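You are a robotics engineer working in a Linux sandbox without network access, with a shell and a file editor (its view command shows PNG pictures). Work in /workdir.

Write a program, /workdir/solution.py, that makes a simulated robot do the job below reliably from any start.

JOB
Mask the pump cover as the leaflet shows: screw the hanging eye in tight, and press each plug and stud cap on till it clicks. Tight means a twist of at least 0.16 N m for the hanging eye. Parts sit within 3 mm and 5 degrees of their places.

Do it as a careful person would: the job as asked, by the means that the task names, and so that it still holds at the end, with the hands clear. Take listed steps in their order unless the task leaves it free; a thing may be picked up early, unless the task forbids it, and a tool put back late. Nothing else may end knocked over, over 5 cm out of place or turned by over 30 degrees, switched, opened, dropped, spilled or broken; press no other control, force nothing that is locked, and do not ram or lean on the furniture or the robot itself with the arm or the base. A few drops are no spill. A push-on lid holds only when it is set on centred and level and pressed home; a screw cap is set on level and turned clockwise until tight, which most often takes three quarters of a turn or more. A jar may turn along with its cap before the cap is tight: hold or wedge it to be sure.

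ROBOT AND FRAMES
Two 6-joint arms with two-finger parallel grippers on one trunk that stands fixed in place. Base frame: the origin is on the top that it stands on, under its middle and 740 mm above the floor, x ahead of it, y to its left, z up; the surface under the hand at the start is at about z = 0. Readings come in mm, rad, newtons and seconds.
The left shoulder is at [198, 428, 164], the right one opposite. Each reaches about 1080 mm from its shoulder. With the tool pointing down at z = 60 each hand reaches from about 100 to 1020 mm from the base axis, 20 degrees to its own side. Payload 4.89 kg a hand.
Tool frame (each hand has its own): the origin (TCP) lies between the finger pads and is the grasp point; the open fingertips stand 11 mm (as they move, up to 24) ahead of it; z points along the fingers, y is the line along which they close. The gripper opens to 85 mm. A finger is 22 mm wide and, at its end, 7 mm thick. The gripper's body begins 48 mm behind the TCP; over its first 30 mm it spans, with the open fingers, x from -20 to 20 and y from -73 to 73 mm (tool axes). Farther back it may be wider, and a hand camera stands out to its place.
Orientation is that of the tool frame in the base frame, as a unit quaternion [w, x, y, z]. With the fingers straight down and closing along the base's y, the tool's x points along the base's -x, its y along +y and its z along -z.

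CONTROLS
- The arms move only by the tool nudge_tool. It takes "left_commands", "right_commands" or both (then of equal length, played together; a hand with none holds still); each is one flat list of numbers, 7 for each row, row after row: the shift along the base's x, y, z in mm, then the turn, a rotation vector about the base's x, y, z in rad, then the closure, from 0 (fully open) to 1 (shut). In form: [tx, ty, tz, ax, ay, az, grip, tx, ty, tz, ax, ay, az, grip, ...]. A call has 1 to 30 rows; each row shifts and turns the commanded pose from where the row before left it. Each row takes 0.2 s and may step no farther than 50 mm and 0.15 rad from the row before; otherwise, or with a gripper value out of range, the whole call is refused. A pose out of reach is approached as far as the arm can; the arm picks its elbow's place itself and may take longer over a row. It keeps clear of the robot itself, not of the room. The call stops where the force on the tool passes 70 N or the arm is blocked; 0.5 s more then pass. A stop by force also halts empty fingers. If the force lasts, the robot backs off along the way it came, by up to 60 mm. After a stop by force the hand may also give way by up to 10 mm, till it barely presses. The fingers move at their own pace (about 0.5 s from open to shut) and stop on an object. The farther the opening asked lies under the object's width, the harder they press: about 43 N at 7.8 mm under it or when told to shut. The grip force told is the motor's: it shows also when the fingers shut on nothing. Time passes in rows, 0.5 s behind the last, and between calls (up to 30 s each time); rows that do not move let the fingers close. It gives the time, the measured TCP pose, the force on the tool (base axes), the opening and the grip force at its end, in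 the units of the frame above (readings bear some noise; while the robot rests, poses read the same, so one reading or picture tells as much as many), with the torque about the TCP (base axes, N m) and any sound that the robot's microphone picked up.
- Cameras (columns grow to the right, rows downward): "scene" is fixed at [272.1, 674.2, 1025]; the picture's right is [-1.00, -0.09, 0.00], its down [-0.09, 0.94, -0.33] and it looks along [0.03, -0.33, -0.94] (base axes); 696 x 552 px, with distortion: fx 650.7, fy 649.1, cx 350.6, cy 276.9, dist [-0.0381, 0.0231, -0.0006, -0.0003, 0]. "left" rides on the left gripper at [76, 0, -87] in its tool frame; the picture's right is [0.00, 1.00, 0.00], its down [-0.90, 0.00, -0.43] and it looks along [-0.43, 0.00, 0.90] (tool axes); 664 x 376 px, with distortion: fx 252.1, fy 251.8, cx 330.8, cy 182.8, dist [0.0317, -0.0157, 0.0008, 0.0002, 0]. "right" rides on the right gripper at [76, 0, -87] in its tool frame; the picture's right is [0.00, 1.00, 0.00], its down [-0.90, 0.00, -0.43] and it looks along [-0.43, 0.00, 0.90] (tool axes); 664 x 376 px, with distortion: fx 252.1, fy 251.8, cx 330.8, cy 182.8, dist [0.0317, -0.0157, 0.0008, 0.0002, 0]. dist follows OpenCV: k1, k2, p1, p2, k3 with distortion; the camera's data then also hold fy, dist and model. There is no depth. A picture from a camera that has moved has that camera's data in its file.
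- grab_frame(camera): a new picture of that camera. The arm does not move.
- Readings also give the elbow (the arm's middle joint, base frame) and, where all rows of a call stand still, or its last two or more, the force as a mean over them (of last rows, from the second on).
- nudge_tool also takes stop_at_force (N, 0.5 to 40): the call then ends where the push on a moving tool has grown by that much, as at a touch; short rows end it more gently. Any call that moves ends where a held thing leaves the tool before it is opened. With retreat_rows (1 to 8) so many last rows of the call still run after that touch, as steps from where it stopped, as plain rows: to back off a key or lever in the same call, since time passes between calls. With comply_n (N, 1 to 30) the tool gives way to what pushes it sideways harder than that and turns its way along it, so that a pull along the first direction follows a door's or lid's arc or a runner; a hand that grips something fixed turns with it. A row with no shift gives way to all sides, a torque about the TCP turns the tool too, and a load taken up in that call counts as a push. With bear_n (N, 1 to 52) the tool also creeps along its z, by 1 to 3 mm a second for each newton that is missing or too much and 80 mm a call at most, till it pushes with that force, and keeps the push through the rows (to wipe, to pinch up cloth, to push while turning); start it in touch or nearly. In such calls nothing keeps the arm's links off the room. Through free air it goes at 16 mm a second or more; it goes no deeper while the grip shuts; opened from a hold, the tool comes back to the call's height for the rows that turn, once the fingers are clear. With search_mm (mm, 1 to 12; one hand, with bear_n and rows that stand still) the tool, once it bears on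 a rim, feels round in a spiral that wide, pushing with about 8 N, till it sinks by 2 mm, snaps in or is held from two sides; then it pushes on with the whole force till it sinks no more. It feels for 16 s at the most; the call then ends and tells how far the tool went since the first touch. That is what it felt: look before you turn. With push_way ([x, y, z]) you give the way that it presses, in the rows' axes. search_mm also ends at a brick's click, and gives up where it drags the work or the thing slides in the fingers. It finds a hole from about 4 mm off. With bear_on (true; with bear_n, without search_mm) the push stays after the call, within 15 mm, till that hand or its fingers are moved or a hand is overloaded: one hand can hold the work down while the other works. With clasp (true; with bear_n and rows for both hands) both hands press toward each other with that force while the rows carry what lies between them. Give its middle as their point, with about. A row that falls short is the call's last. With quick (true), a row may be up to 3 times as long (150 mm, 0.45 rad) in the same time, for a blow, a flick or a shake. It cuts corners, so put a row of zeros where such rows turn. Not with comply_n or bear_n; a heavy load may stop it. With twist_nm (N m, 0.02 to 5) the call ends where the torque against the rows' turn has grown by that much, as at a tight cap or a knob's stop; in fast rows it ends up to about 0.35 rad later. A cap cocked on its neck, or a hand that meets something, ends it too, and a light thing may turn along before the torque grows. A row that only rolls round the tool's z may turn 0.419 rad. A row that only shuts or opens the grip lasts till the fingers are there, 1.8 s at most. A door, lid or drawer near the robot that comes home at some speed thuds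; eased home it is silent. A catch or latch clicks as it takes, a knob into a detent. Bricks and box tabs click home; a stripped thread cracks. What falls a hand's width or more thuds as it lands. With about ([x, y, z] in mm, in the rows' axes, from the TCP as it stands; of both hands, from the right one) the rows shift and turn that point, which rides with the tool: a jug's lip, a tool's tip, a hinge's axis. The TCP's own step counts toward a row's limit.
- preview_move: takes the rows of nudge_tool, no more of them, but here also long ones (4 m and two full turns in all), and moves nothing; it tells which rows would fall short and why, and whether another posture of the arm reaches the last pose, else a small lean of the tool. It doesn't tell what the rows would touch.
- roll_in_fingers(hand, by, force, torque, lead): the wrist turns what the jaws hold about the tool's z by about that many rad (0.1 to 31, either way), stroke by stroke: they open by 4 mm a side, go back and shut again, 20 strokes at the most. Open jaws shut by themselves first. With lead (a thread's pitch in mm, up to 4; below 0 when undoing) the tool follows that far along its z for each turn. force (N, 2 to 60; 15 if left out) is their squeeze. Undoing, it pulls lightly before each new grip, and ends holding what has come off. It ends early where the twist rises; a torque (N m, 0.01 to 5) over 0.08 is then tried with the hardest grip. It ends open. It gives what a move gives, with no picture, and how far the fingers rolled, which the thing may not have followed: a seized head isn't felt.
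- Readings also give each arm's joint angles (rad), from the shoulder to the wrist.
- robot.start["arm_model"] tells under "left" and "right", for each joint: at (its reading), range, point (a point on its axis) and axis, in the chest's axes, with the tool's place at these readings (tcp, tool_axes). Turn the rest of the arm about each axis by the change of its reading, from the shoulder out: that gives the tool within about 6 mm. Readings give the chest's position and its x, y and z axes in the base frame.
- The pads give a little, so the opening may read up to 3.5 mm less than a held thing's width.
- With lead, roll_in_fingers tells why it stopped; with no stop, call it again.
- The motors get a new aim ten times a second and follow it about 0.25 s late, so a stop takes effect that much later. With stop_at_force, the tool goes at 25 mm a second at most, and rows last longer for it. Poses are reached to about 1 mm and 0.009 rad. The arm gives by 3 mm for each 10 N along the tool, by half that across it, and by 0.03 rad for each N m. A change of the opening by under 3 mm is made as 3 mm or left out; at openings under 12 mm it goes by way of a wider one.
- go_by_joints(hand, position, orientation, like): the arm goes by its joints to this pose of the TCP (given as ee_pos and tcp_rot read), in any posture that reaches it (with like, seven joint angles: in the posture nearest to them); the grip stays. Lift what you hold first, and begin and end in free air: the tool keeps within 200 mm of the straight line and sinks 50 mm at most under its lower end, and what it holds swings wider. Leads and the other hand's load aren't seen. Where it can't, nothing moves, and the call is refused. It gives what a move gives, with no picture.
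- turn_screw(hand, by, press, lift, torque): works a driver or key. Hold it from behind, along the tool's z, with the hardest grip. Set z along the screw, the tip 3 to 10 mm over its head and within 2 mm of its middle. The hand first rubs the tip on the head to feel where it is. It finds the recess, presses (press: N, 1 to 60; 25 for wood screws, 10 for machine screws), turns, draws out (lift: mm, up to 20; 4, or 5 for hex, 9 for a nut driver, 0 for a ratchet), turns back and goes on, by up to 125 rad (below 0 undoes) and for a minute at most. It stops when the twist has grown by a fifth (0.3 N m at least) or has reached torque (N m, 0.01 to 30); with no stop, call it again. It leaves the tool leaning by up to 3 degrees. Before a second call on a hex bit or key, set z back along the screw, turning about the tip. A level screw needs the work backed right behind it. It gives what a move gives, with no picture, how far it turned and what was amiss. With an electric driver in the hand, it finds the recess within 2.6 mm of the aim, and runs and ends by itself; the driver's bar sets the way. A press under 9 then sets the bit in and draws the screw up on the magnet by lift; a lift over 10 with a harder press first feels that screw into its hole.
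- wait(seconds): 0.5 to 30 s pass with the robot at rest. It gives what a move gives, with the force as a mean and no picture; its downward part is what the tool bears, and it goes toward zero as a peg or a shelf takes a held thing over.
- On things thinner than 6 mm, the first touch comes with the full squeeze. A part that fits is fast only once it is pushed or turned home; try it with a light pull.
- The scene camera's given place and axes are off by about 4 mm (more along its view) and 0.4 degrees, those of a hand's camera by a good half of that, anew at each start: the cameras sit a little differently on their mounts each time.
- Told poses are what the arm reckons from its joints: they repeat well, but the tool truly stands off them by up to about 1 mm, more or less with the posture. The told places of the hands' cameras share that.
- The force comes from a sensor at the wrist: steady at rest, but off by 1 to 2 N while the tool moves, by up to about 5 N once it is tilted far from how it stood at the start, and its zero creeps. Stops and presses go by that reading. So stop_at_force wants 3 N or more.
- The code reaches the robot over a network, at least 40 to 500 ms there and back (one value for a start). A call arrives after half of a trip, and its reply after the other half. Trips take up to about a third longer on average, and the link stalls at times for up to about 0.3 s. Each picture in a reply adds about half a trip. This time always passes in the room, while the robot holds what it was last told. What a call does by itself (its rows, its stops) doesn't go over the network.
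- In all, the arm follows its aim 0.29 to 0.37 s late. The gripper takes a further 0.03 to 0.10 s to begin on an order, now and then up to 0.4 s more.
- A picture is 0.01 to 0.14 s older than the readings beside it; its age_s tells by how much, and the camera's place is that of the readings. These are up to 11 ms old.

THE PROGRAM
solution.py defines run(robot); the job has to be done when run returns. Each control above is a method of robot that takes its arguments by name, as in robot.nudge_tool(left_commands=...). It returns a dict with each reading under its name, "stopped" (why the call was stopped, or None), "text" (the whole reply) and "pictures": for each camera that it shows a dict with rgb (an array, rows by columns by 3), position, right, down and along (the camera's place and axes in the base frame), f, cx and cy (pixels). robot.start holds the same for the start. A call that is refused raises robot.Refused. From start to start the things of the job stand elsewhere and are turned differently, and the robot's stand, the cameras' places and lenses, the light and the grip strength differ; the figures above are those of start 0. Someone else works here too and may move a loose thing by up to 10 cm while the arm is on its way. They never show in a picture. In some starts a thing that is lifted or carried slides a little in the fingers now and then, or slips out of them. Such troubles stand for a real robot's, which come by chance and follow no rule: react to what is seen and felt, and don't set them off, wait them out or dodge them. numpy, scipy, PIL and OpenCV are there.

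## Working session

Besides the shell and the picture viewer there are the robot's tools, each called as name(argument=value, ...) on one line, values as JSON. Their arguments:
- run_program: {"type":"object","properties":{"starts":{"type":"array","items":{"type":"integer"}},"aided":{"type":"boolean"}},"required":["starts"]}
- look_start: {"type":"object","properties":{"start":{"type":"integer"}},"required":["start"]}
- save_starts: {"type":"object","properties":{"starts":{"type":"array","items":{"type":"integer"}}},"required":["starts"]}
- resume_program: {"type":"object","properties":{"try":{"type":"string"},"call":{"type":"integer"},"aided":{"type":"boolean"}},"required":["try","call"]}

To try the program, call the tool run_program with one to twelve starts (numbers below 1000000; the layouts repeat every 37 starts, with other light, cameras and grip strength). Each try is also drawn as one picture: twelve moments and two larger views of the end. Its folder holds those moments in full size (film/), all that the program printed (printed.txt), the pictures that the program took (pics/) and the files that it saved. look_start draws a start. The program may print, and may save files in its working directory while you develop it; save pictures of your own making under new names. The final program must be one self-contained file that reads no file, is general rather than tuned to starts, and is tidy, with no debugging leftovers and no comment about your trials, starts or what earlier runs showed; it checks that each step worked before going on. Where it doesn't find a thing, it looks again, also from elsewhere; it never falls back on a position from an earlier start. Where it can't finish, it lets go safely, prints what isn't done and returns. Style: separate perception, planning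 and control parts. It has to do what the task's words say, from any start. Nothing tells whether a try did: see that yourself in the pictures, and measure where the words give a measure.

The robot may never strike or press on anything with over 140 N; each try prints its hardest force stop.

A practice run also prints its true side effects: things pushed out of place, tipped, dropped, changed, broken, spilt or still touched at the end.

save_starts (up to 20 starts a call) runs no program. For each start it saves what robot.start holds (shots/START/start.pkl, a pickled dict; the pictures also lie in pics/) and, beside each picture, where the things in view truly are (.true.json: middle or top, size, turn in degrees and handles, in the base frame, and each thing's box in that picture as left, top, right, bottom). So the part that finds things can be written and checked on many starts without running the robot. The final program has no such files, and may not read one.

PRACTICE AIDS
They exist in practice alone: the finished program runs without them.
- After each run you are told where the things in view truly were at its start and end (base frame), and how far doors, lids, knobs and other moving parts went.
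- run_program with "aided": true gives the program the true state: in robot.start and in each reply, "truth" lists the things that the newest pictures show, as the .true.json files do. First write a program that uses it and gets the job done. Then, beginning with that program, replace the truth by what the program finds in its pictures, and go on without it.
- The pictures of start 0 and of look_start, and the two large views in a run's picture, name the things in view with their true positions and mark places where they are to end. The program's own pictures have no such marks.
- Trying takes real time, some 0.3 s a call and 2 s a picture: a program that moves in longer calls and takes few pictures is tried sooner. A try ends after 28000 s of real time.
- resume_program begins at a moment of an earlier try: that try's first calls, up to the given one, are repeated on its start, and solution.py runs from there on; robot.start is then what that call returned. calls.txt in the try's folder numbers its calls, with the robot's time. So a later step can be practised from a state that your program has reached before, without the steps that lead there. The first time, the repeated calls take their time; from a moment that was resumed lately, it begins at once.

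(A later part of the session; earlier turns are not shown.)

```bash
cd /workdir && cat dev/src/22_search.py dev/src/24_fit.py
```

```text
# ======================================================================================
# Perception: searching for a thing by its pattern of light and shade
# ======================================================================================

@dataclass(frozen=True, eq=False)
class Pattern:
    """Pairs of points on a thing: in the given shade the first of a pair stands out against the second."""
    shade: str
    pairs: np.ndarray
    second_weight: float = 1.0


def circle_pairs(x, y, z, radius, gap, count):
    """Pairs across a level circle, from inside to outside; the other way with a gap below zero."""
    return np.array([x, y, z]) + heading(around(count))[:, None] * np.array([[radius - gap], [radius + gap]])


def line_pairs(start, end, across, count):
    return np.linspace(start, end, count)[:, None] + np.array([np.negative(across), across])


def plate_pairs(length, width, height, gap, corner=6):
    """Pairs across the edge of a level rectangle."""
    sides = [line_pairs((corner - length, s * width, height), (length - corner, s * width, height), EY * s * gap, 7) for s in (-1, 1)]
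    sides += [line_pairs((s * length, corner - width, height), (s * length, width - corner, height), EX * s * gap, 7) for s in (-1, 1)]
    return np.concatenate(sides)


def cover_pattern(gap):
    rims = [circle_pairs(x, y, z, r, min(gap, r - 1) * (-1 if (x, y, z, r) in COVER_BORES else 1), 12 if r > 15 else 6)
            for x, y, z, r in COVER_CIRCLES]
    return Pattern("light", np.concatenate(rims + [plate_pairs(*COVER_PLATE, gap * 1.5, 20)]))


def leaflet_pattern(gap):
    slope, width = unit(SHEET_RISE), EX * SHEET_HALF_WIDTH
    foot = line_pairs(-0.97 * width, 0.97 * width, -slope * gap, 24)
    sides = [line_pairs(s * width + 10 * slope, s * width + 190 * slope, EX * s * gap, 10) for s in (-1, 1)]
    return Pattern("paper", np.concatenate([foot, *sides]))


def block_pattern(gap):
    holes = [circle_pairs(x, y, BLOCK[2], (r + gap) * 0.75, -(r + gap) * 0.5, 4) for x, y, r in BLOCK_HOLES]
    return Pattern("light", np.concatenate([plate_pairs(*BLOCK, gap), *holes]))


def board_pattern(gap):
    return Pattern("light", plate_pairs(*BOARD, gap))


def ring_pattern():
    spokes = heading(around(12))[:, [2, 0, 1]]
    return Pattern(EYE.colour, np.array([(RING_RADIUS * s, (RING_RADIUS + gap) * s) for s in spokes for gap in (-8, 8)]), 0.7)


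def part_pattern(kind, gap=2.2):
    if kind is EYE:
        spokes = heading(around(14))[:, [2, 0, 1]]
        ring = [(RING_RADIUS * s, RING_RADIUS * s + 6.5 * way) for s in spokes for way in (s, -s, EX, -EX)
                if s[2] > -0.85 or way @ s <= 0]
        shank = [(h * UP + r * s, h * UP + (r + 7) * s) for h, r in ((-19, 6), (-20, 6), (-30, 0.5)) for s in heading(around(6))]
        return Pattern(kind.colour, np.array(ring + shank), 0.8)
    heights = np.linspace(gap - kind.foot, kind.top - gap, 4)
    sides = [circle_pairs(0, 0, h, kind.radius_at(h), gap, 8) for h in heights]
    ends = [circle_pairs(0, 0, h, kind.radius_at(h) * 0.6, 0, 5) + np.sign(h) * gap * np.array([-UP, UP])
            for h in (-kind.foot, kind.top)]
    return Pattern(kind.colour, np.concatenate(sides + ends), 0.5)


def match(images, pattern, places, axes):
    """How well the pattern shows at each of many poses, from -1 to 1; images maps views to their shade."""
    scores = []
    for first in range(0, len(places), 1000):
        turned = pattern.pairs.reshape(-1, 3) @ np.swapaxes(axes[first:first + 1000], 1, 2)
        points = (places[first:first + 1000, None] + turned).astype(np.float32)
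        total, seen = 0, 0
        for view, image in images.items():
            values = view.sample(image, view.project(points))
            contrast = np.tanh(values[:, 0::2] - pattern.second_weight * values[:, 1::2])
            total, seen = total + np.nansum(contrast, 1), seen + np.isfinite(contrast).sum(1)
        scores.append(total / np.maximum(seen, len(pattern.pairs) * (0.3 + 0.3 * len(images))))
    return np.concatenate(scores)


def best_matches(images, pattern, places, axes, count=1, apart=0.0):
    """The best poses among all the places, each taken with all the axes; no two of them alike."""
    places, axes = np.repeat(places, len(axes), 0), np.tile(axes, (len(places), 1, 1))
    scores, found = match(images, pattern, places, axes), []
    while len(found) < count and np.isfinite(scores).any():
        best = scores.argmax()
        found.append(Pose(places[best], axes[best]))
        scores[norm(places - places[best], axis=1) + 20 * norm(axes - axes[best], axis=(1, 2)) <= apart] = -np.inf
    return found


def climb(images, pattern, pose, spread, rounds=6):
    """Improves a pose by ever smaller random steps (shift, turn along the base's axes); gives (score, pose)."""
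    rng, score = np.random.default_rng(0), -1.0
    for scale in np.geomspace(1, 0.12, rounds):
        steps = rng.normal(0, scale, (40 * np.count_nonzero(spread), 6)) * spread
        steps[0] = 0
        places, axes = pose.p + steps[:, :3], turn(steps[:, 3:]) @ pose.R
        scores = match(images, pattern, places, axes)
        score, pose = float(scores.max()), Pose(places[scores.argmax()], axes[scores.argmax()])
    return score, pose


def level_spread(shift, yaw):
    return np.array([shift, shift, 0, 0, 0, yaw], float)


def grid(middle, radius, step):
    ticks = np.arange(-(radius // step), radius // step + 1) * step
    offsets = np.stack([*np.meshgrid(ticks, ticks), np.zeros((len(ticks),) * 2)], -1).reshape(-1, 3)
    return middle + offsets[norm(offsets, axis=1) <= radius]


def yaws(angles):
    return turn(np.multiply.outer(angles, UP))


def shades_of(views, name, hidden=()):
    """The views in a shade, with what the arm and the hidden solids cover left out."""
    return {view: np.where(view.covered_by(view.links + list(hidden), 1) > 0, np.float32(np.nan), view.shade(name)) for view in views}


def blob_places(images, height, least_area):
    """Where the blobs of a colour lie, if they are at this height; least_area is in mm squared."""
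    places = []
    for view, image in images.items():
        _, _, stats, middles = cv2.connectedComponentsWithStats((image > 0.5).astype(np.uint8))
        if len(middles) > 1:
            places += [place for place, area in zip(view.on_level(middles[1:], height), stats[1:, 4])
                       if area / view.scale(place) ** 2 > least_area and norm(place - view.camera.p) < 800]
    return places


def thinned(places, apart):
    kept = []
    for place in places:
        if all(norm(place - other) > apart for other in kept):
            kept.append(place)
    return kept


def find_cover(views, places):
    """The cover, if its large bore lies over one of the places: (score, pose)."""
    images, (x, y, z, _) = shades_of(views, "light"), COVER_CIRCLES[0]
    rims = np.concatenate([circle_pairs(0, 0, z, r, gap, 8) for (*_, r), gap in zip(COVER_CIRCLES, (-5, 5))])
    found = []
    for bore in best_matches(images, Pattern("light", rims), places, np.eye(3)[None], 6, 20):
        axes = yaws(around(72))
        middles = bore.p - axes @ [x, y, 0]
        for best in np.argsort(-match(images, cover_pattern(4), middles, axes))[:2]:
            found.append(climb(images, cover_pattern(3), Pose(middles[best], axes[best]), level_spread(2, 0.03), 3))
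    return max(found, key=lambda pair: pair[0])


def find_leaflet(views, places, facing):
    """The leaflet, if its foot is near one of the places and it leans about the given way: (score, pose)."""
    images = shades_of(views, "paper")
    axes = yaws(azimuth_of(facing) - np.pi / 2 + rad(np.arange(-36, 37, 6)))
    rough = best_matches(images, leaflet_pattern(12), places, axes, 4, 25)
    return max((climb(images, leaflet_pattern(4), pose, level_spread(8, 0.04)) for pose in rough), key=lambda pair: pair[0])


def find_holder(views, pattern, places):
    """A wooden holder near one of the places: (score, pose)."""
    images, found = shades_of(views, "light"), [(0.0, None)]
    for place in places:
        for pose in best_matches(images, pattern(7), grid(at_height(place, 0), 18, 6), yaws(around(48)), 2, 15):
            pose = climb(images, pattern(4), pose, level_spread(3, 0.05), 3)[1]
            found.append(climb(images, pattern(2), pose, level_spread(1, 0.015), 4))
    return max(found, key=lambda pair: pair[0])


# ======================================================================================
# Perception: fitting a thing's outline to the edges in the pictures
# ======================================================================================

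def image_normals(view, pose, points, tangents, outward):
    """Unit normals, in the picture, of an outline given in the thing's frame."""
    pixels = view.project(pose(points))
    along, out = (view.project(pose(points + 0.2 * way)) - pixels for way in (tangents, outward))
    normals = unit(along[:, ::-1] * [1, -1])
    return normals * np.sign((normals * out).sum(1, keepdims=True))


def cover_outline(view, pose):
    """The cover's machined edges: points in its frame, and their normals in the picture."""
    spokes = [heading(around(int(14 + 1.5 * r))) for *_, r in COVER_CIRCLES]
    points = np.vstack([np.array(centre) + r * s for (*centre, r), s in zip(COVER_CIRCLES, spokes)])
    spokes = np.vstack(spokes)
    return points, image_normals(view, pose, points, np.cross(UP, spokes), spokes)


def hull_outline(view, pose, profile):
    """The silhouette of a convex turned shape, with a point for each mm."""
    rims = np.vstack([h * UP + r * heading(around(48)) for h, r in profile])
    pixels = view.project(pose(rims))
    hull = cv2.convexHull(pixels.astype(np.float32), returnPoints=False)[:, 0]
    hull = np.append(hull, hull[0])
    edges = np.diff(pixels[hull], axis=0)
    run = np.r_[0, np.cumsum(norm(edges, axis=1) + 1e-6)]
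    marks = np.arange(0.5, run[-1] / view.scale(pose.p)) * view.scale(pose.p)
    points = np.column_stack([np.interp(marks, run, coordinate) for coordinate in rims[hull].T])
    return points, unit(edges[np.searchsorted(run, marks) - 1][:, ::-1] * [1, -1])


def eye_outline(view, pose):
    """The silhouettes of ring, collar and stem, where they do not overlap."""
    camera = pose.local(view.camera.p)
    spokes = heading(around(72))[:, [2, 0, 1]]
    tangents = np.cross(EX, spokes)
    across = unit(np.cross(tangents, RING_RADIUS * spokes - camera))
    spokes, tangents, across = np.tile(spokes, (2, 1)), np.tile(tangents, (2, 1)), np.vstack([across, -across])
    ring = RING_RADIUS * spokes + RING_TUBE * across
    pieces = [(ring, image_normals(view, pose, ring, tangents, across)),
              hull_outline(view, pose, EYE.profile[2:]), hull_outline(view, pose, EYE.profile[:2])]
    points, normals = map(np.vstack, zip(*pieces))
    x, y, z = np.moveaxis(points[:, None] + unit(camera - points)[:, None] * np.arange(-36, 37, 1.5)[:, None], -1, 0)
    in_ring = np.hypot(np.hypot(y, z) - RING_RADIUS, x) < RING_TUBE - 0.3
    in_shank = np.hypot(x, y) < np.interp(z, *np.transpose(EYE.profile), left=0, right=0) - 0.3
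    free = ~(in_ring | in_shank & (z > 0.3 - EYE.foot)).any(1)
    return points[free], normals[free]


def in_sight(view, points, solids):
    """Which points are hidden neither by the fingers nor by the solids."""
    lines = points[:, None] + unit(view.camera.p - points)[:, None] * np.arange(2, 70, 3.0)[:, None]
    seen = view.shows(points)
    for solid in solids:
        if solid.distance(points).min(initial=np.inf) < 70:
            seen &= solid.distance(lines).min(1) > -0.5
    return seen


def trace(view, shade, pixels, normals, reach, signed):
    """How far along each normal the strongest edge lies, in pixels; not a number where there is none."""
    steps = np.arange(-reach - 2.5, reach + 2.51, 0.25)
    values = view.sample(view.shade(shade), pixels[:, None] + steps[:, None] * normals[:, None])
    fall, steps = np.nan_to_num(values[:, :-4] - values[:, 4:]), steps[2:-2]
    best = ((fall if signed else np.abs(fall)) * (np.abs(steps) <= reach) / (1 + (steps / reach) ** 2 / 2)).argmax(1)
    peak = fall[np.arange(len(fall)), best][:, None]
    weights = np.maximum(fall * np.sign(peak) - 0.5 * np.abs(peak), 0) * (np.abs(steps - steps[best, None]) <= 2)
    offsets = weights @ steps / (weights.sum(1) + 1e-9)
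    strong = (peak if signed else np.abs(peak))[:, 0] > 0.12
    return np.where(strong & (np.abs(offsets) <= reach), offsets, np.nan)


@dataclass
class Fit:
    pose: Pose
    support: float      # the share of the visible outline that lies on an edge
    seen: int           # how many points of the outline were visible


def fit_outline(views, outline, shade, pose, slack, reaches, hiders=(), frame=np.eye(3), mount=None, starts=None):
    """Moves a pose till its outline lies on the edges within reach (mm).

    slack is how far it may shift and turn along the frame's axes. A mount that is given is adjusted too;
    starts then tell where the thing seems to be in each view.
    """
    slack = np.r_[slack, Mount.SPREAD * (mount is not None)]
    free = np.flatnonzero(slack)
    state = np.r_[np.zeros(6), views[0].mount.step / Mount.SPREAD * (mount is not None)]

    def posed(x):
        step = x * slack
        return Pose(pose.p + frame @ step[:3], turn(frame @ step[3:6]) @ pose.R)

    def misses(x):
        at = posed(x)
        return np.concatenate([((view.project(at(points), view.told.stepped(x[6:] * slack[6:]) if mount else None)
                                 - targets) * normals).sum(1) for view, points, normals, targets in marks])

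    for reach in reaches:
        marks, seen = [], 0
        for view, at in zip(views, starts or [posed(state)] * len(views)):
            if not view.faces(at.p):
                continue
            points, normals = outline(view, at)
            pixels, visible = view.project(at(points)), in_sight(view, at(points), hiders(at) if callable(hiders) else hiders)
            offsets = trace(view, shade, pixels, normals, max(1.5, round(reach * view.scale(at.p))), shade.endswith("tint"))
            found = visible & np.isfinite(offsets)
            marks.append((view, points[found], normals[found], (pixels + offsets[:, None] * normals)[found]))
            seen += int(visible.sum())
        if not seen:
            return Fit(pose, 0.0, 0)
        miss = misses(state)
        slopes = np.column_stack([(misses(state + 1e-4 * np.eye(12)[k]) - miss) / 1e-4 for k in free])
        change = np.zeros(len(free))
        for width in np.geomspace(20 if starts else reach, max(reach / 4, 0.4), 6):
            weighted = slopes.T / (1 + ((miss + slopes @ change) / width) ** 2)
            change = -np.linalg.solve(weighted @ slopes + np.eye(len(free)), weighted @ miss + state[free])
        state[free] += change
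        starts = None
        if mount:
            mount.step = state[6:] * slack[6:]
    support = np.exp(-0.5 * (misses(state) / 0.6) ** 2).sum() / seen
    return Fit(posed(state), float(support), seen)


def fit_cover(views, pose, reaches, others=(), **calibration):
    def hiders(at):
        return [solid.moved(at) for solid in COVER_BOSSES + COVER_STUDS] + list(others)

    return fit_outline(views, cover_outline, "light", pose, [10, 10, 0.05, 0, 0, 0.1], reaches, hiders, **calibration)


def calibrate(views, pose, others):
    """Finds the cover and the true mount of the camera together, from views that differ well."""
    starts = []
    for view in views:
        rough = climb(shades_of([view], "light"), cover_pattern(4), pose, np.array([4, 4, 2, 0, 0, 0.01]), 4)[1]
        starts.append(fit_outline([view], cover_outline, "light", rough, [10, 10, 5, 0.02, 0.02, 0.1], (4, 3, 2)).pose)
    return fit_cover(views, at_bench(pose), (2, 2, 1.5, 1, 1), others, mount=views[0].mount, starts=starts)


def at_bench(pose):
    return Pose(at_height(pose.p, 0), pose.R)


def fit_part(views, kind, pose, slack, reaches, hiders=(), frame=np.eye(3)):
    if kind is EYE:
        return fit_outline(views, eye_outline, kind.colour, pose, slack, reaches, hiders, frame)
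    return fit_outline(views, lambda view, at: hull_outline(view, at, kind.profile), f"{kind.colour} tint",
                       pose, slack, reaches, hiders, frame)


def fit_freely(views, kind, pose, reaches, hiders=(), shift=4.0, swing=0.2):
    return fit_part(views, kind, pose, [shift] * 3 + [swing, swing, swing * (kind is EYE)], reaches, hiders, pose.R)
```

```bash
cd /workdir && cat dev/src/28_scene.py dev/src/50_job.py
```

```text
# ======================================================================================
# Perception: what is known of the bench
# ======================================================================================

def solids_of(parts):
    return [solid for part in parts for solid in part.solids()]


def seated_pose(cover, seat, depth, yaw=0.0):
    """A part, upright, with its lower end that far past the mouth of its seat."""
    return cover @ Pose(np.add(seat.mouth, UP * (seat.kind.foot - depth)), turn(UP * yaw))


class Scene:
    """The bench runs askew past the near arm, on the side that the fixed camera watches; a wall is behind it."""
    FRONT, WALL = -340.0, 480.0

    def __init__(self, start):
        camera = start["pictures"]["scene"]
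        (_, y, z), (_, dy, dz) = camera["position"], camera["along"]
        side = 1 if y + dy * (100 - z) / dz > 0 else -1
        self.near_side, self.far_side = ("left", "right")[::side]
        self.along, self.back = unit([1, side, 0]), unit([1, -side, 0])
        self.cover = self.leaflet = None
        self.holders = []   # as solids
        self.loose = []     # the parts that are still to be fitted
        self.fitted = {}    # the parts that are home, by their seats
        self.whole = False  # whether the last survey still holds

    def place(self, along, back, z=0.0):
        return np.multiply.outer(along, self.along) + np.multiply.outer(back, self.back) + UP * z

    def places(self, alongs, backs):
        return self.place(*np.meshgrid(alongs, backs)).reshape(-1, 3)

    def strip(self, front, back, top, start=-2000.0):
        """A solid that runs along the bench."""
        ends = self.place(np.array([start, 2000]), 0.0) @ np.cross(UP, self.back)
        return box((front, back), ends, (0, top)).moved(flat_pose(0, 0, azimuth_of(self.back)))

    def on_bench(self, point):
        return -250 < point @ self.along < 950 and self.FRONT + 20 < point @ self.back < 380

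    def free_seats(self, kind):
        return [seat for seat in SEATS if seat.kind is kind and seat not in self.fitted]

    def loose_of(self, kind):
        return [part for part in self.loose if part.kind is kind]

    def cover_solids(self):
        return moved(COVER_SOLIDS, self.cover) + solids_of(self.fitted.values()) if self.cover else []

    def solids(self, without=None):
        """All that an arm has to keep clear of; a generous guess stands in for what has not been found."""
        solids = [BENCH, self.strip(self.WALL, 900, 2000)] + POST_SOLIDS + self.holders + self.cover_solids()
        if self.leaflet:
            solids += moved(LEAFLET_SOLIDS, self.leaflet)
        else:
            solids += [self.strip(160, self.WALL, 150, 30), self.strip(230, self.WALL, 280, 30)]
        if not self.whole:
            solids.append(self.strip(self.FRONT, self.WALL, 70))
        return solids + solids_of(part for part in self.loose if without is None or part.pose is not without.pose)

    def hiders(self):
        return self.cover_solids() + self.holders

    def spot_cover(self, views):
        score, pose = find_cover(views, self.places(np.arange(0, 800, 4), np.arange(-240, 240, 4)))
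        if score < 0.45:
            raise Failure("the cover was not found")
        self.cover = pose

    def spot_leaflet(self, views):
        score, pose = find_leaflet(views, self.places(np.arange(100, 700, 16), np.arange(100, 340, 12)), self.back)
        self.leaflet = pose if score > 0.3 else None

    def spot_holders(self, views):
        woods = blob_places(shades_of(views, "wood", self._unsearched()), 16, 6000)
        seeds, self.holders = thinned(filter(self.on_bench, woods), 25), []
        for pattern, solids in ((block_pattern, BLOCK_SOLIDS), (board_pattern, BOARD_SOLIDS)):
            score, pose = find_holder(views, pattern, seeds)
            if score > 0.4:
                self.holders += moved(solids, pose)
                seeds = [seed for seed in seeds if norm(seed - pose.p) > 60]

    def refit_cover(self, views, parts=()):
        """Follows the cover if it has been pushed a little; the given parts may hide some of it."""
        fit = fit_cover(views, self.cover, (4, 3, 2, 1.5, 1), solids_of([*self.fitted.values(), *parts]))
        if fit.support < 0.3:
            self.whole = False
            raise Failure("the cover is not where it was")
        if fit.pose.gap(self.cover)[0] + 100 * fit.pose.gap(self.cover)[1] > 0.8:
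            self.move_cover(fit.pose)

    def move_cover(self, pose):
        change = at_bench(pose) @ self.cover.inverse()
        self.fitted = {seat: replace(part, pose=change @ part.pose) for seat, part in self.fitted.items()}
        self.cover = at_bench(pose)

    def _unsearched(self):
        leaflet = moved(LEAFLET_SOLIDS, self.leaflet) if self.leaflet else []
        return [replace(solid, radius=solid.radius + 15) for solid in POST_SOLIDS] + leaflet + solids_of(self.fitted.values())

    def _images(self, views, kind):
        if kind is EYE:
            return {view: steel_image(view, self._unsearched(), self.holders, self.cover) for view in views}
        return shades_of(views, kind.colour, self._unsearched())

    def review(self, views, middle=None, radius=120.0):
        """Searches the views for loose parts, about a place or all over."""
        def within(point):
            return self.on_bench(point) and (middle is None or norm((point - middle)[:2]) < radius)

        if middle is None:
            self.loose = []
        for kind in filter(self.free_seats, (EYE, *COLOURED)):
            found = find_parts(self._images(views, kind), kind, self.hiders(), within)
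            if kind is EYE and middle is not None and norm(self.cover(EYE_SEAT.mouth) - middle) < 80:
                found += [part for part in [self.standing_part(views, EYE_SEAT)] if part and part.support > 0.38]
            self._merge(kind, found, within)

    def _merge(self, kind, found, searched):
        """Lets clear finds displace older beliefs; unclear ones only fill gaps."""
        def beside(part, others, gap):
            return any(norm(part.pose.p - other.pose.p) < gap for other in others)

        clear, wanted = [part for part in found if part.clear], len(self.free_seats(kind))
        older = [part for part in self.loose_of(kind) if not beside(part, clear, 12)]
        upheld = [part for part in older if not searched(part.pose.p) or part.clear and beside(part, found, 25)]
        parts = clear + upheld + [part for part in found if not beside(part, clear + upheld, 25)]
        parts += [part for part in older if not beside(part, parts, 12)]
        if kind is EYE:     # other things may look like it, so the next best guesses are kept too
            parts, wanted = sorted(parts, key=lambda part: -part.likeness), 3
        self.loose = [part for part in self.loose if part.kind is not kind] + parts[:wanted]

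    def doubt(self, parts):
        """Notes that these parts have to be looked at again."""
        self.loose = [replace(part, support=0.0) if part in parts else part for part in self.loose]

    def lose(self, kind, place):
        """Notes that a part has fallen somewhere about a place."""
        self.loose.append(Part(kind, lying_pose(kind, place, 0.0), support=0.0, likeness=1.0))

    def aligned(self, seat, part, depth):
        """A part that stands in a seat, set straight and that deep."""
        return replace(part, pose=seated_pose(self.cover, seat, depth, azimuth_of(self.cover.R.T @ part.pose.R[:, 0])))

    def seat_under(self, part, seats=None):
        """The one of the seats, or else of the free ones, that a part stands in; None if there is none."""
        for seat in seats or self.free_seats(part.kind):
            offset = part.pose.p - seated_pose(self.cover, seat, seat.depth).p
            if norm(offset[:2]) < 3.5 and offset[2] < seat.depth - 2 and angle_between(part.pose.axis, UP) < rad(14):
                return seat
        return None

    def is_home(self, seat, part):
        return part is not None and norm(part.pose.p - seated_pose(self.cover, seat, seat.depth + seat.travel).p) < 2.8

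    def standing_part(self, views, seat):
        """The part that the views show standing in a seat; None if they show none."""
        ways = product((seat.depth, seat.depth + seat.travel), around(12)[:6]) if seat.kind is EYE else [(seat.depth, 0)]
        starts = [seated_pose(self.cover, seat, *way) for way in ways]
        others = [solid for solid in self.hiders() if solid.distance(starts[0].p) > 0]
        fit = max((fit_freely(views, seat.kind, start, (4, 3, 2, 1.5), others, 2.0, 0.06) for start in starts), key=lambda fit: fit.support)
        part = Part(seat.kind, fit.pose, fit.support, 1.0)
        return part if fit.support > (0.28 if seat.kind is EYE else 0.45) and self.seat_under(part, [seat]) else None

    def spots(self, near):
        """Clear places on the bench for laying a part down, those on the way from a place to the cover first."""
        places = self.places(np.arange(50, 800, 25), np.arange(-200, 200, 25))
        room = np.min([solid.distance(places + UP * 10) for solid in self.solids()[1:]], 0)
        way = norm(places - near, axis=1) + norm(places - self.cover.p, axis=1) - 3 * np.minimum(room, 110)
        return thinned([places[k] for k in np.argsort(way) if room[k] > 55], 70)
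# ======================================================================================
# The job
# ======================================================================================

class Job:
    ATTEMPTS = 14       # for each part

    def __init__(self, robot):
        self.link, self.scene = Link(robot), Scene(robot.start)
        arms = [Arm(self.link, side) for side in (self.scene.near_side, self.scene.far_side)]
        self.planner = Planner(self.scene, [arm.chain for arm in arms], lambda chain: arms[chain is arms[1].chain].joints)
        self.near, self.far = (Worker(arm, other, self.scene, self.planner) for arm, other in (arms, arms[::-1]))
        self.worker, self.surveys = self.near, 0

    def run(self):
        self.far.arm.glide(self.far.arm.aim.shifted(UP * max(400 - self.far.arm.pose.p[2], 0)), step=15)
        self.far.park()
        for _ in range(3):
            for kind in (EYE, *COLOURED):
                while self.scene.free_seats(kind):
                    self.persist(self.fit_next, kind)
            self.persist(self.check_all)
            if len(self.scene.fitted) == len(SEATS):
                return
        raise Failure("parts do not stay in their seats")

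    def persist(self, step, *arguments):
        """Repeats a step till it says that it is done; after a failure the hand first withdraws."""
        trouble, stuck = Failure("the step does not come to an end"), False
        for _ in range(self.ATTEMPTS):
            try:
                if stuck:
                    self.worker.withdraw()
                    stuck = False
                if step(*arguments):
                    return
            except Failure as failure:
                trouble, stuck = failure, True
        raise trouble

    def use(self, chain):
        """Parks the working arm and takes the other one, if need be."""
        if chain is not self.worker.chain:
            self.worker.park()
            self.worker = self.near if chain is self.near.chain else self.far
            if self.scene.whole:
                self.calibrate([])

    def chains(self):
        """Both arms, the working one first."""
        return [self.worker.chain, self.worker.other.chain]

    # ---- looking ----

    def survey(self):
        """Looks the whole bench over; each time from other places."""
        scene, shift = self.scene, (0, 70, -70)[self.surveys % 3]
        scene.whole, self.surveys = False, self.surveys + 1
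        self.use(self.near.chain)
        row = scene.place(np.linspace(680, 110, 5) + shift, np.array([30, 70, 20, 70, 50]), 400)
        views = self.worker.views_down(row, -scene.back)
        scene.spot_cover(views)
        others = self.worker.views_down(scene.place(np.array([230, 560]) + shift, np.array([80, 80]), 400), scene.back)
        scene.spot_leaflet(views + others)
        views = self.calibrate(views) + others
        scene.spot_leaflet(views)
        scene.spot_holders(views)
        scene.review(views)
        scene.whole = True

    def calibrate(self, views):
        """Measures the cover, and the working arm's camera with it; gives all views used."""
        views = views + self.worker.views_of(self.scene.cover.p + 30 * UP, 4 if views else 5, 200, variety=0.4)
        fit = calibrate(views, self.scene.cover, solids_of(self.scene.fitted.values()))
        if fit.support < 0.3:
            self.scene.whole = False
            raise Failure("the cover cannot be made out")
        self.scene.move_cover(fit.pose)
        return views

    def inspect(self, part):
        """Looks at a part from close by, and follows it if it has been moved; gives it as it is now."""
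        scene, kind = self.scene, part.kind
        for _ in range(3):
            aim = part.pose.p
            views = self.worker.views_of(aim)
            scene.loose.remove(part)
            scene.review(views, aim)
            part = min(scene.loose_of(kind), key=lambda other: norm(other.pose.p - aim) - 300 * other.likeness * (kind is EYE), default=None)
            if part is None or norm(part.pose.p - aim) > 130:
                break
            if norm(part.pose.p - aim) < 25:
                if kind is not EYE or part.clear:
                    return part
                scene.loose.remove(part)
                break
        raise Failure(f"the {kind.name} is not where it was seen")

    def look_at_seat(self, seat):
        """The part as it stands in its seat; None if it does not."""
        views = self.worker.views_of(seated_pose(self.scene.cover, seat, seat.depth).p, 3 if seat.kind is EYE else 2)
        self.scene.refit_cover(views)
        return self.scene.standing_part(views, seat)

    def check_all(self):
        """Looks whether every part is still home, in doubt from close by; those that are not count as loose again."""
        scene = self.scene
        views = self.worker.views_of(scene.cover.p + 40 * UP, 4, 230)
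        scene.refit_cover(views)
        for seat in list(scene.fitted):
            if not (scene.is_home(seat, scene.standing_part(views, seat)) or scene.is_home(seat, self.look_at_seat(seat))):
                scene.loose.append(scene.fitted.pop(seat))
        return True

    # ---- doing ----

    def fit_next(self, kind):
        """Takes one more part of a kind a stage on; tells whether it is home."""
        scene = self.scene
        if not scene.whole or not scene.loose_of(kind):
            self.survey()
        parts = scene.loose_of(kind)[:1 if kind is EYE else None]
        if not parts:
            raise Failure(f"no {kind.name} is to be seen")
        for part in parts:
            if not part.support:
                self.inspect(part)
                return False
            if scene.seat_under(part):
                return self.fasten(scene.seat_under(part), part)
        try:
            chain, part, _ = self.planner.taking(parts, self.chains())
        except Failure:
            scene.doubt(parts)
            self.planner.failed.clear()
            raise
        self.use(chain)
        part = self.inspect(part)
        if scene.seat_under(part):
            return False
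        if self.worker.pick(part):
            return self.fasten(*self.worker.stand_in_seat())
        self.worker.lay()
        return False

    def fasten(self, seat, part):
        """Screws or presses home a part that stands in its seat."""
        scene = self.scene
        seen = self.look_at_seat(seat)
        scene.loose.remove(part)
        if seen is None:
            scene.lose(seat.kind, part.pose.p)
            raise Failure(f"the {seat.kind.name} does not stand in its seat")
        part = scene.aligned(seat, seen, seat.depth)
        scene.loose.append(part)
        if seat is EYE_SEAT:
            scene.doubt([part])     # in case the screwing fails
            self.use(self.planner.sweep(part, self.chains())[0])
            self.worker.screw(part)
            seen = self.look_at_seat(seat)
            if not scene.is_home(seat, seen):
                raise Failure("the eye is not down on its boss")
        elif not self.link.clicked:     # a light fit may have snapped home as it was led in
            self.use(self.planner.pressing(part, self.chains())[0])
            self.worker.press(part)
        scene.loose = [other for other in scene.loose if other is not part and other.kind is not EYE]
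        scene.fitted[seat] = scene.aligned(seat, seen, seat.depth + seat.travel)
        self.link.clicked = False
        return True

    def finish(self):
        """Leaves the hands empty and clear of the work, and tells what is not done."""
        try:
            self.persist(lambda: self.worker.withdraw() or True)
        except Failure as failure:
            print(f"The hand could not withdraw: {failure}.")
        for kind in (EYE, *COLOURED):
            if self.scene.free_seats(kind):
                print(f"Not done: {len(self.scene.free_seats(kind))} x {kind.name}.")


def run(robot):
    job = Job(robot)
    try:
        job.run()
    except Failure as failure:
        print(f"Giving up: {failure}.")
    job.finish()
```

```bash
cd /workdir && cat dev/src/40_arm.py dev/src/44_worker.py; cat tmp/c4.py; cat tmp/ed.py
```

```text
# ======================================================================================
# Control: one arm
# ======================================================================================

class Link:
    """The line to the robot; keeps its newest readings, and notes when a click is heard."""

    def __init__(self, robot):
        self.robot, self.reading, self.clicked = robot, robot.start, False

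    def ask(self, control, **arguments):
        try:
            reply = getattr(self.robot, control)(**arguments)
        except self.robot.Refused as refusal:
            raise Failure(f"{control} was refused: {refusal}") from refusal
        self.clicked |= any(line.startswith("heard") and ("snap" in line or "click" in line) for line in reply["text"].splitlines())
        return reply

    def call(self, control, **arguments):
        self.reading = self.ask(control, **arguments)
        return self.reading


class Arm:
    """Moves of one arm. Rows are steps from the commanded pose; aim follows that pose, guided by the readings."""
    STEP, TURN_STEP, MOST_ROWS = 45.0, 0.13, 30

    def __init__(self, link, side):
        self.link, self.side = link, side
        self.chain = Chain(side, link.robot.start)
        self.mount = Mount()
        self.aim, self.asked = self.pose, FULL_OPENING

    def _read(self, name):
        return np.array(self.link.reading[f"{self.side}_{name}"], float)

    @property
    def pose(self):
        return Pose(self._read("ee_pos"), Rotation.from_quat(np.roll(self._read("tcp_rot"), -1)).as_matrix())

    @property
    def joints(self):
        return np.delete(self._read("joint angles"), 2)

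    @property
    def force(self):
        return self._read("ft_force")

    def twist_about(self, axis):
        """The torque on the tool about the upright line through a point, in N m."""
        return float(self._read("moment")[2] + np.cross(self.pose.p - axis, self.force)[2] / 1000)

    @property
    def opening(self):
        return float(self._read("gripper_width"))

    def look(self):
        picture = self.link.ask("grab_frame", camera=self.side)["pictures"][self.side]
        return View(picture, self.mount, self.pose, self.opening, self.chain.solids(self.joints)[:4])

    def _rows(self, steps):
        closure = np.clip(1 - self.asked / FULL_OPENING, 0, 1)
        return {f"{self.side}_commands": [float(x) for step in steps for x in (*step, closure)]}

    def _steps(self, poses):
        return [(*(b.p - a.p), *turn_vector(b.R @ a.R.T)) for a, b in zip([self.aim, *poses], poses)]

    def send(self, steps, **options):
        """Plays steps (shift, turn); tells whether a touch or a twist that the options ask for has ended them."""
        for first in range(0, len(steps), self.MOST_ROWS):
            rows = np.array(steps[first:first + self.MOST_ROWS], float)
            reply = self.link.call("nudge_tool", **self._rows(rows), **options)
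            stop = reply["stopped"] or ("out of reach" if "out of reach" in reply["text"] else None)
            for row in rows:
                self.aim = Pose(self.aim.p + row[:3], turn(row[3:]) @ self.aim.R)
            if stop or "bear_n" in options:
                self.aim = self.pose
            if stop and "left the tool" in stop:
                raise Failure("the part slipped out of the fingers")
            if stop and (not options or stop == "out of reach"):
                raise Failure(f"a move fell short: {stop}")
            if stop:
                return True
        return False

    def through(self, poses, **options):
        """Goes through poses; tells whether a touch has ended that. Only in free air do the readings correct the aim."""
        touched = self.send(self._steps(poses), **options)
        if not options:
            way, swing = self.aim.gap(self.pose)
            self.aim = self.aim.toward(self.pose, 1.0 if way > 1.6 or swing > 0.03 else 0.25)
        return touched

    def glide(self, goal, step=STEP, **options):
        """Goes straight to a pose; tells whether a touch or a twist has ended that."""
        way, swing = self.aim.gap(goal)
        count = int(max(way / step, swing / self.TURN_STEP)) + 1
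        return self.through([self.aim.toward(goal, (k + 1) / count) for k in range(count)], **options)

    def swing(self, axis, angle, shift=np.zeros(3), **options):
        """Turns about the upright line through a point, and shifts evenly meanwhile; tells whether a twist has ended that."""
        shares = np.linspace(0, 1, int(abs(angle) / self.TURN_STEP) + 2)[1:]
        poses = [Pose(axis + share * shift, turn(UP * share * angle)) @ self.aim.shifted(-axis) for share in shares]
        return self.send(self._steps(poses), **options)

    def path(self, waypoints):
        """Poses, a row apart, along straight lines in joint space."""
        poses = []
        for a, b in zip(waypoints, waypoints[1:]):
            tools = self.chain.frames(np.linspace(a, b, 200))[0]
            swings = Rotation.from_matrix(tools.R[1:] @ np.swapaxes(tools.R[:-1], 1, 2)).magnitude()
            effort = np.cumsum(np.maximum.reduce([norm(np.diff(tools.p, axis=0), axis=1) / self.STEP, swings / self.TURN_STEP,
                                                  np.full(199, np.abs(b - a).max() / 199 / 0.2)]) + 1e-9)
            count = int(effort[-1]) + 1
            shares = np.interp(np.arange(1, count + 1) / count * effort[-1], effort, np.arange(1, 200) / 199)
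            poses += [self.chain.pose(a + share * (b - a)) for share in shares]
        return poses

    def can_follow(self, path, then=()):
        """Whether the robot says that it can go along a path, and then on to further poses."""
        samples = [path[k] for k in np.unique(np.linspace(0, len(path) - 1, self.MOST_ROWS - len(then)).round().astype(int))]
        return "every row is in reach" in self.link.ask("preview_move", **self._rows(self._steps(samples + list(then))))["text"]

    def feel_for_hole(self, width):
        """Bears down lightly and circles, till what the fingers hold sinks in."""
        self.send([np.zeros(6)], bear_n=5, search_mm=width, push_way=[0, 0, -1])

    def set_opening(self, opening):
        self.asked = opening
        self.send([np.zeros(6)])

    def rest(self):
        """Stands still for a moment, which steadies the readings of force and twist."""
        self.link.call("wait", seconds=0.5)


# ======================================================================================
# Control: what one arm does at the bench
# ======================================================================================

class Worker:
    MOST_PUSH = 52.0        # N
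    TIGHT = 0.23            # N m, a good margin over the 0.16 that is asked

    def __init__(self, arm, other, scene, planner):
        self.arm, self.other, self.scene, self.planner, self.chain = arm, other, scene, planner, arm.chain
        self.held = None    # the part in the fingers, with its pose in the tool frame
        self.width = 0.0    # of that part between the pads
        self.grasp = None   # with which it was taken

    # ---- getting about ----

    def space(self, opening):
        low = self.scene.strip(Scene.FRONT, Scene.WALL, 25)
        return Space(self.chain, self.scene.solids() + self.other.chain.solids(self.other.joints) + [low], opening, self.held)

    def travel(self, joints, opening=FULL_OPENING, then=()):
        """Goes to a posture, if there is a way, and tells that. Empty fingers take the given opening meanwhile."""
        if not self.held:
            self.arm.asked = opening
        for waypoints in islice(self.space(self.width if self.held else opening).routes(self.arm.joints, joints), 5):
            path = self.arm.path(waypoints)
            if self.arm.can_follow(path, then):
                self.arm.through(path)
                return True
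        return False

    def hover_over(self, plan, beyond=0.0):
        """Brings the hand over the tool pose of a move that plan gives, if it can go on to there and that far beyond; else plans anew."""
        for _ in range(8):
            move = plan()
            hover = move.tool.shifted(move.way * HOVER)
            with self.planner.trying(move.tool):
                if self.travel(self.chain.joints(hover), move.opening, [move.tool.shifted(-beyond * move.way), hover]):
                    return move
            self.planner.failed.append(move.tool)
        raise Failure("no free way for the arm")

    def back_off(self, way=UP, distance=HOVER):
        """Takes the hand out of the work along a way or, if the arm cannot follow that, up toward where there is most room."""
        arm = self.arm
        ends = Pose.row([arm.aim.shifted(distance * line) for line in unit(UP + 0.8 * heading(around(8)))])
        room = self.space(arm.opening).room(self.chain.joints(ends))
        for end in [arm.aim.shifted(distance * way)] + [ends[k] for k in np.argsort(-room)]:
            if arm.can_follow([arm.aim.toward(end, share) for share in (1 / 3, 2 / 3, 1)]):
                arm.glide(end, step=8)
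                return
        raise Failure("the hand cannot get away")

    def park(self):
        if not self.travel(self.planner.parking[self.chain]):
            raise Failure("no free way to park the arm")

    def views_from(self, postures):
        """Pictures from those of the postures that can be reached."""
        views = []
        for joints in postures:
            try:
                views += [self.arm.look()] if self.travel(joints) else []
            except Failure:
                self.withdraw()
        if len(views) < min(2, len(postures)):
            raise Failure("the camera cannot be brought into place")
        return views

    def views_of(self, target, count=3, distance=175, variety=0.0):
        return self.views_from(viewpoints(self.space(FULL_OPENING), self.arm.joints, target, distance, count, variety))

    def views_down(self, places, way):
        """Pictures straight down from the places, with their upper edge toward way."""
        axes = pointing_down(azimuth_of(way), CAMERA_SLANT)
        return self.views_from([self.chain.joints(camera_pose(place, axes)) for place in places])

    def withdraw(self):
        """Gets the hand out of the work after a failure; a part that it still holds is laid down."""
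        arm = self.arm
        arm.rest()
        if self.held and arm.opening < 4:
            self.scene.lose(self.held.kind, arm.pose.p)
            self.held = None
        if not self.held and arm.asked < arm.opening + 2:
            arm.set_opening(min(arm.opening + RELEASE, FULL_OPENING))
        if arm.pose.p[2] < 120:
            self.back_off(UP, HOVER if arm.pose.p[2] < 90 else HOVER / 2)
        if self.held:
            self.lay()

    # ---- taking and placing ----

    def pick(self, part):
        """Takes a part up; tells whether it can go straight to its seat as it is held."""
        arm = self.arm
        grasp = self.hover_over(lambda: self.planner.taking([part], [self.chain])[2])
        if not still_there(arm.look(), part, self.scene.hiders()):
            raise Failure(f"the {part.kind.name} has moved")
        with self.planner.trying(grasp.tool):
            if arm.glide(grasp.tool, step=5, stop_at_force=6) and arm.pose.gap(grasp.tool)[0] > 2:
                raise Failure("the fingers met something on their way down")
            arm.set_opening(0)
            if arm.opening < 5:
                raise Failure(f"the fingers missed the {part.kind.name}")
        self.scene.loose.remove(part)
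        x, _, z = grasp.tool.local(arm.pose.p)
        self.held = replace(grasp.held, pose=grasp.held.pose.shifted([-x, 0, -z]))
        self.width, self.grasp = max(grasp.width, arm.opening), grasp
        self.back_off(grasp.way)
        if arm.opening < 4:
            raise Failure("the part slipped out of the fingers")
        return grasp.direct

    def let_go(self, way=UP):
        """Opens the fingers and takes them away; gives the part as it is left."""
        arm = self.arm
        part, self.held = replace(self.held, pose=arm.pose @ self.held.pose, likeness=1.0), None
        self.scene.loose.append(part)
        arm.set_opening(min(self.width + RELEASE, FULL_OPENING))
        self.back_off(way)
        return part

    def lay(self):
        """Lays the part in hand on the bench; if there is no better place, then back where it was."""
        self.planner.failed.append(self.grasp.tool)
        placing = self.hover_over(lambda: self.planner.laying(self.chain, self.held, self.width, self.arm.pose.p) or self.grasp)
        self.arm.glide(placing.tool.shifted(placing.way * 12), step=5, stop_at_force=6)
        self.arm.glide(placing.tool.shifted(placing.way * 0.3), step=1.5, stop_at_force=4)
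        self.let_go(placing.way)

    def stand_in_seat(self):
        """Stands the part in hand in a free seat and lets go; gives (seat, part)."""
        arm, scene = self.arm, self.scene
        placing = self.hover_over(lambda: self.planner.seating(self.chain, self.held, self.width))
        seat, on_cover = placing.seat, scene.cover.inverse() @ placing.tool
        scene.refit_cover([arm.look()], [replace(self.held, pose=arm.pose @ self.held.pose)])
        goal = scene.cover @ on_cover
        if arm.glide(goal.shifted(UP * (seat.entry + 5)), step=4, stop_at_force=6) or not self.lead_in(goal, seat):
            self.planner.failed.append(placing.tool)
            raise Failure(f"the {seat.kind.name} does not go into its seat")
        return seat, self.let_go()

    def lead_in(self, goal, seat):
        """Lowers the part gently into its seat, and feels for that if the part meets the rim; tells whether it is in."""
        arm, along = self.arm, unit(np.cross(goal.R[:, 1], UP))

        def entered():
            return seat.entry - (arm.pose.p[2] - goal.p[2]) > 3.5

        for shift in (0, 4, -4):
            tried = goal.shifted(shift * along)
            if shift:
                clear = max(goal.p[2] + seat.entry + 5, arm.pose.p[2] + 4)
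                arm.through([Pose(at_height(place, clear), goal.R) for place in (arm.aim.p, arm.aim.p, tried.p)])
            arm.glide(tried, step=0.8, stop_at_force=4)
            if not entered():
                arm.feel_for_hole(4)
                if norm((arm.pose.p - tried.p)[:2]) > 3:    # the part may have swung in the fingers
                    arm.glide(Pose(at_height(tried.p, arm.pose.p[2]), goal.R), step=0.8, stop_at_force=8)
                    arm.glide(Pose(at_height(arm.aim.p, min(goal.p[2], arm.aim.p[2])), goal.R), step=0.8, stop_at_force=4)
            if entered():
                return True
        return False

    # ---- fastening ----

    def press(self, part):
        """Presses on a standing part with the shut fingertips, ever harder and giving way sideways, till it clicks."""
        arm = self.arm
        tool = self.hover_over(lambda: self.planner.pressing(part, [self.chain])[1], GIVE).tool
        with self.planner.trying(tool):
            arm.glide(tool.shifted(UP * 9), step=5, stop_at_force=6)
            arm.rest()
            idle = arm.force
            if not arm.glide(tool.shifted(-4 * UP), step=0.8, stop_at_force=4):
                raise Failure("the fingertips found nothing to press")
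            for _ in range(10):
                push = arm.force - idle
                if arm.link.clicked or push[2] > self.MOST_PUSH or arm.pose.p[2] < tool.p[2] - 8:
                    break
                arm.send([(*np.clip(0.04 * push[:2], -0.2, 0.2), -0.8, 0, 0, 0)] * 3)
            self.back_off()
            if not arm.link.clicked:
                raise Failure(f"the {part.kind.name} did not click")

    def screw(self, eye):
        """Turns the standing eye stroke by stroke till it is tight."""
        arm, axis, ring = self.arm, eye.pose.p, azimuth_of(eye.pose.R[:, 0])
        sweep = self.hover_over(lambda: self.planner.sweep(eye, [self.chain])[1])
        with self.planner.trying(sweep.tool):
            for count in range(int(7 * 2 * np.pi / sweep.stroke)):
                start = sweep.end + (ring + np.pi / 2 - sweep.end - 0.05) % sweep.stroke + 0.05
                tool = turning_pose(axis, start, sweep.tilt, by_rim=abs(np.cos(start - ring)) > 0.7)
                ready = tool if count else tool.shifted(UP * HOVER)
                back = (start - azimuth_of(arm.aim.R[:, 0]) + 0.5) % (2 * np.pi) - 0.5
                arm.swing(axis, back, ready.p - axis - turn(UP * back) @ (arm.aim.p - axis))
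                arm.through([ready])
                if ready is not tool and arm.glide(tool, step=3, stop_at_force=6):
                    raise Failure("the fingers met something on their way to the eye")
                tight, pull = self.stroke(axis, start - sweep.end, sweep.end)
                if tight:
                    self.back_off()
                    return
                ring += azimuth_of(arm.pose.R[:, 0]) - start
                axis = axis + np.clip(0.05 * pull, -0.7, 0.7)
            raise Failure("the eye does not get tight")

    def stroke(self, axis, angle, end):
        """Grips the eye, turns it clockwise to the azimuth end, in small steps once it resists, and lets go.

        Gives whether it is tight, and the force with which it pulled on the hand.
        """
        arm = self.arm

        def twist():
            arm.rest()
            return arm.twist_about(axis)

        idle = twist()
        arm.set_opening(0)
        if arm.opening < 4:
            raise Failure("the eye is not in its seat")
        arm.swing(axis, -0.05)
        snug = twist() - idle > 0.1 or arm.swing(axis, 0.05 - angle, -UP * THREAD_PITCH * angle / (2 * np.pi), twist_nm=0.1)
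        borne = twist() - idle
        while (snug or borne > 0.1) and borne < self.TIGHT and np.sin(azimuth_of(arm.pose.R[:, 0]) - end) > -0.1:
            arm.swing(axis, -np.clip(0.7 * (self.TIGHT - borne), 0.02, 0.1))
            borne = twist() - idle
        force = arm.force
        arm.set_opening(EYE_OPENING)
        relief = borne + idle - twist()     # unlike the reading itself, this does not change with the hand's turn
        return borne >= self.TIGHT and relief > self.TIGHT - 0.04, force - arm.force


import sys,time; sys.path.insert(0,'/workdir/dev')
from ana import *
ims=[]
for s in map(int,sys.argv[1:]):
    R=Run(f'029_{s}'); idx=sorted(R.files); sc=Scene(R.start); sc.cover=at_bench(Pose(*R.of('calibrate')[0][1][0]))
    S=[R.view(j) for j in idx[:11]]; sc.spot_leaflet(S); sc.spot_holders(S)
    V=[R.view(j) for j in idx[-6:]]; t=[x for v in V for x in named(v.truth,'hanging eye')][-1]; c=np.array(t['centre'],float)
    for W in (V[:3],V[3:]):
        sc.loose=[]; t0=time.time(); sc.review(W,c)
        print(s,c,*[f'| d{norm(p.pose(-8.5*UP)-c):.1f} s{p.support:.2f} l{p.likeness:.2f}' for p in sc.loose_of(EYE)],f'{time.time()-t0:.0f}s')
    for v,im in sc._images(W,EYE).items():
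        q=v.project(c[None])[0].astype(int); g=np.dstack([np.nan_to_num(im,nan=0.4)*255,np.nan_to_num(im)*255,np.nan_to_num(im)*255]).astype(np.uint8); g=cv2.copyMakeBorder(g,150,150,150,150,0)
        g=g[q[1]+50:q[1]+250,q[0]+30:q[0]+270].copy()
        for p in sc.loose_of(EYE)[:1]:
            for u in v.project(outline(v,EYE,p.pose))-q+[120,100]: cv2.circle(g,tuple(np.round(u).astype(int)),0,(0,0,255))
        ims.append(label(g,s))
cv2.imwrite('tmp/a.png',np.vstack([np.hstack(ims[k:k+6]) for k in range(0,len(ims),6)]))
def sub(f,a,b,n=1):
    p='/workdir/dev/src/'+f; s=open(p).read(); assert a in s,(f,a); open(p,'w').write(s.replace(a,b,n))
def between(f,a,b,new):
    p='/workdir/dev/src/'+f; s=open(p).read(); i=s.index(a); j=s.index(b,i) if b else len(s); open(p,'w').write(s[:i]+new+s[j:])
```

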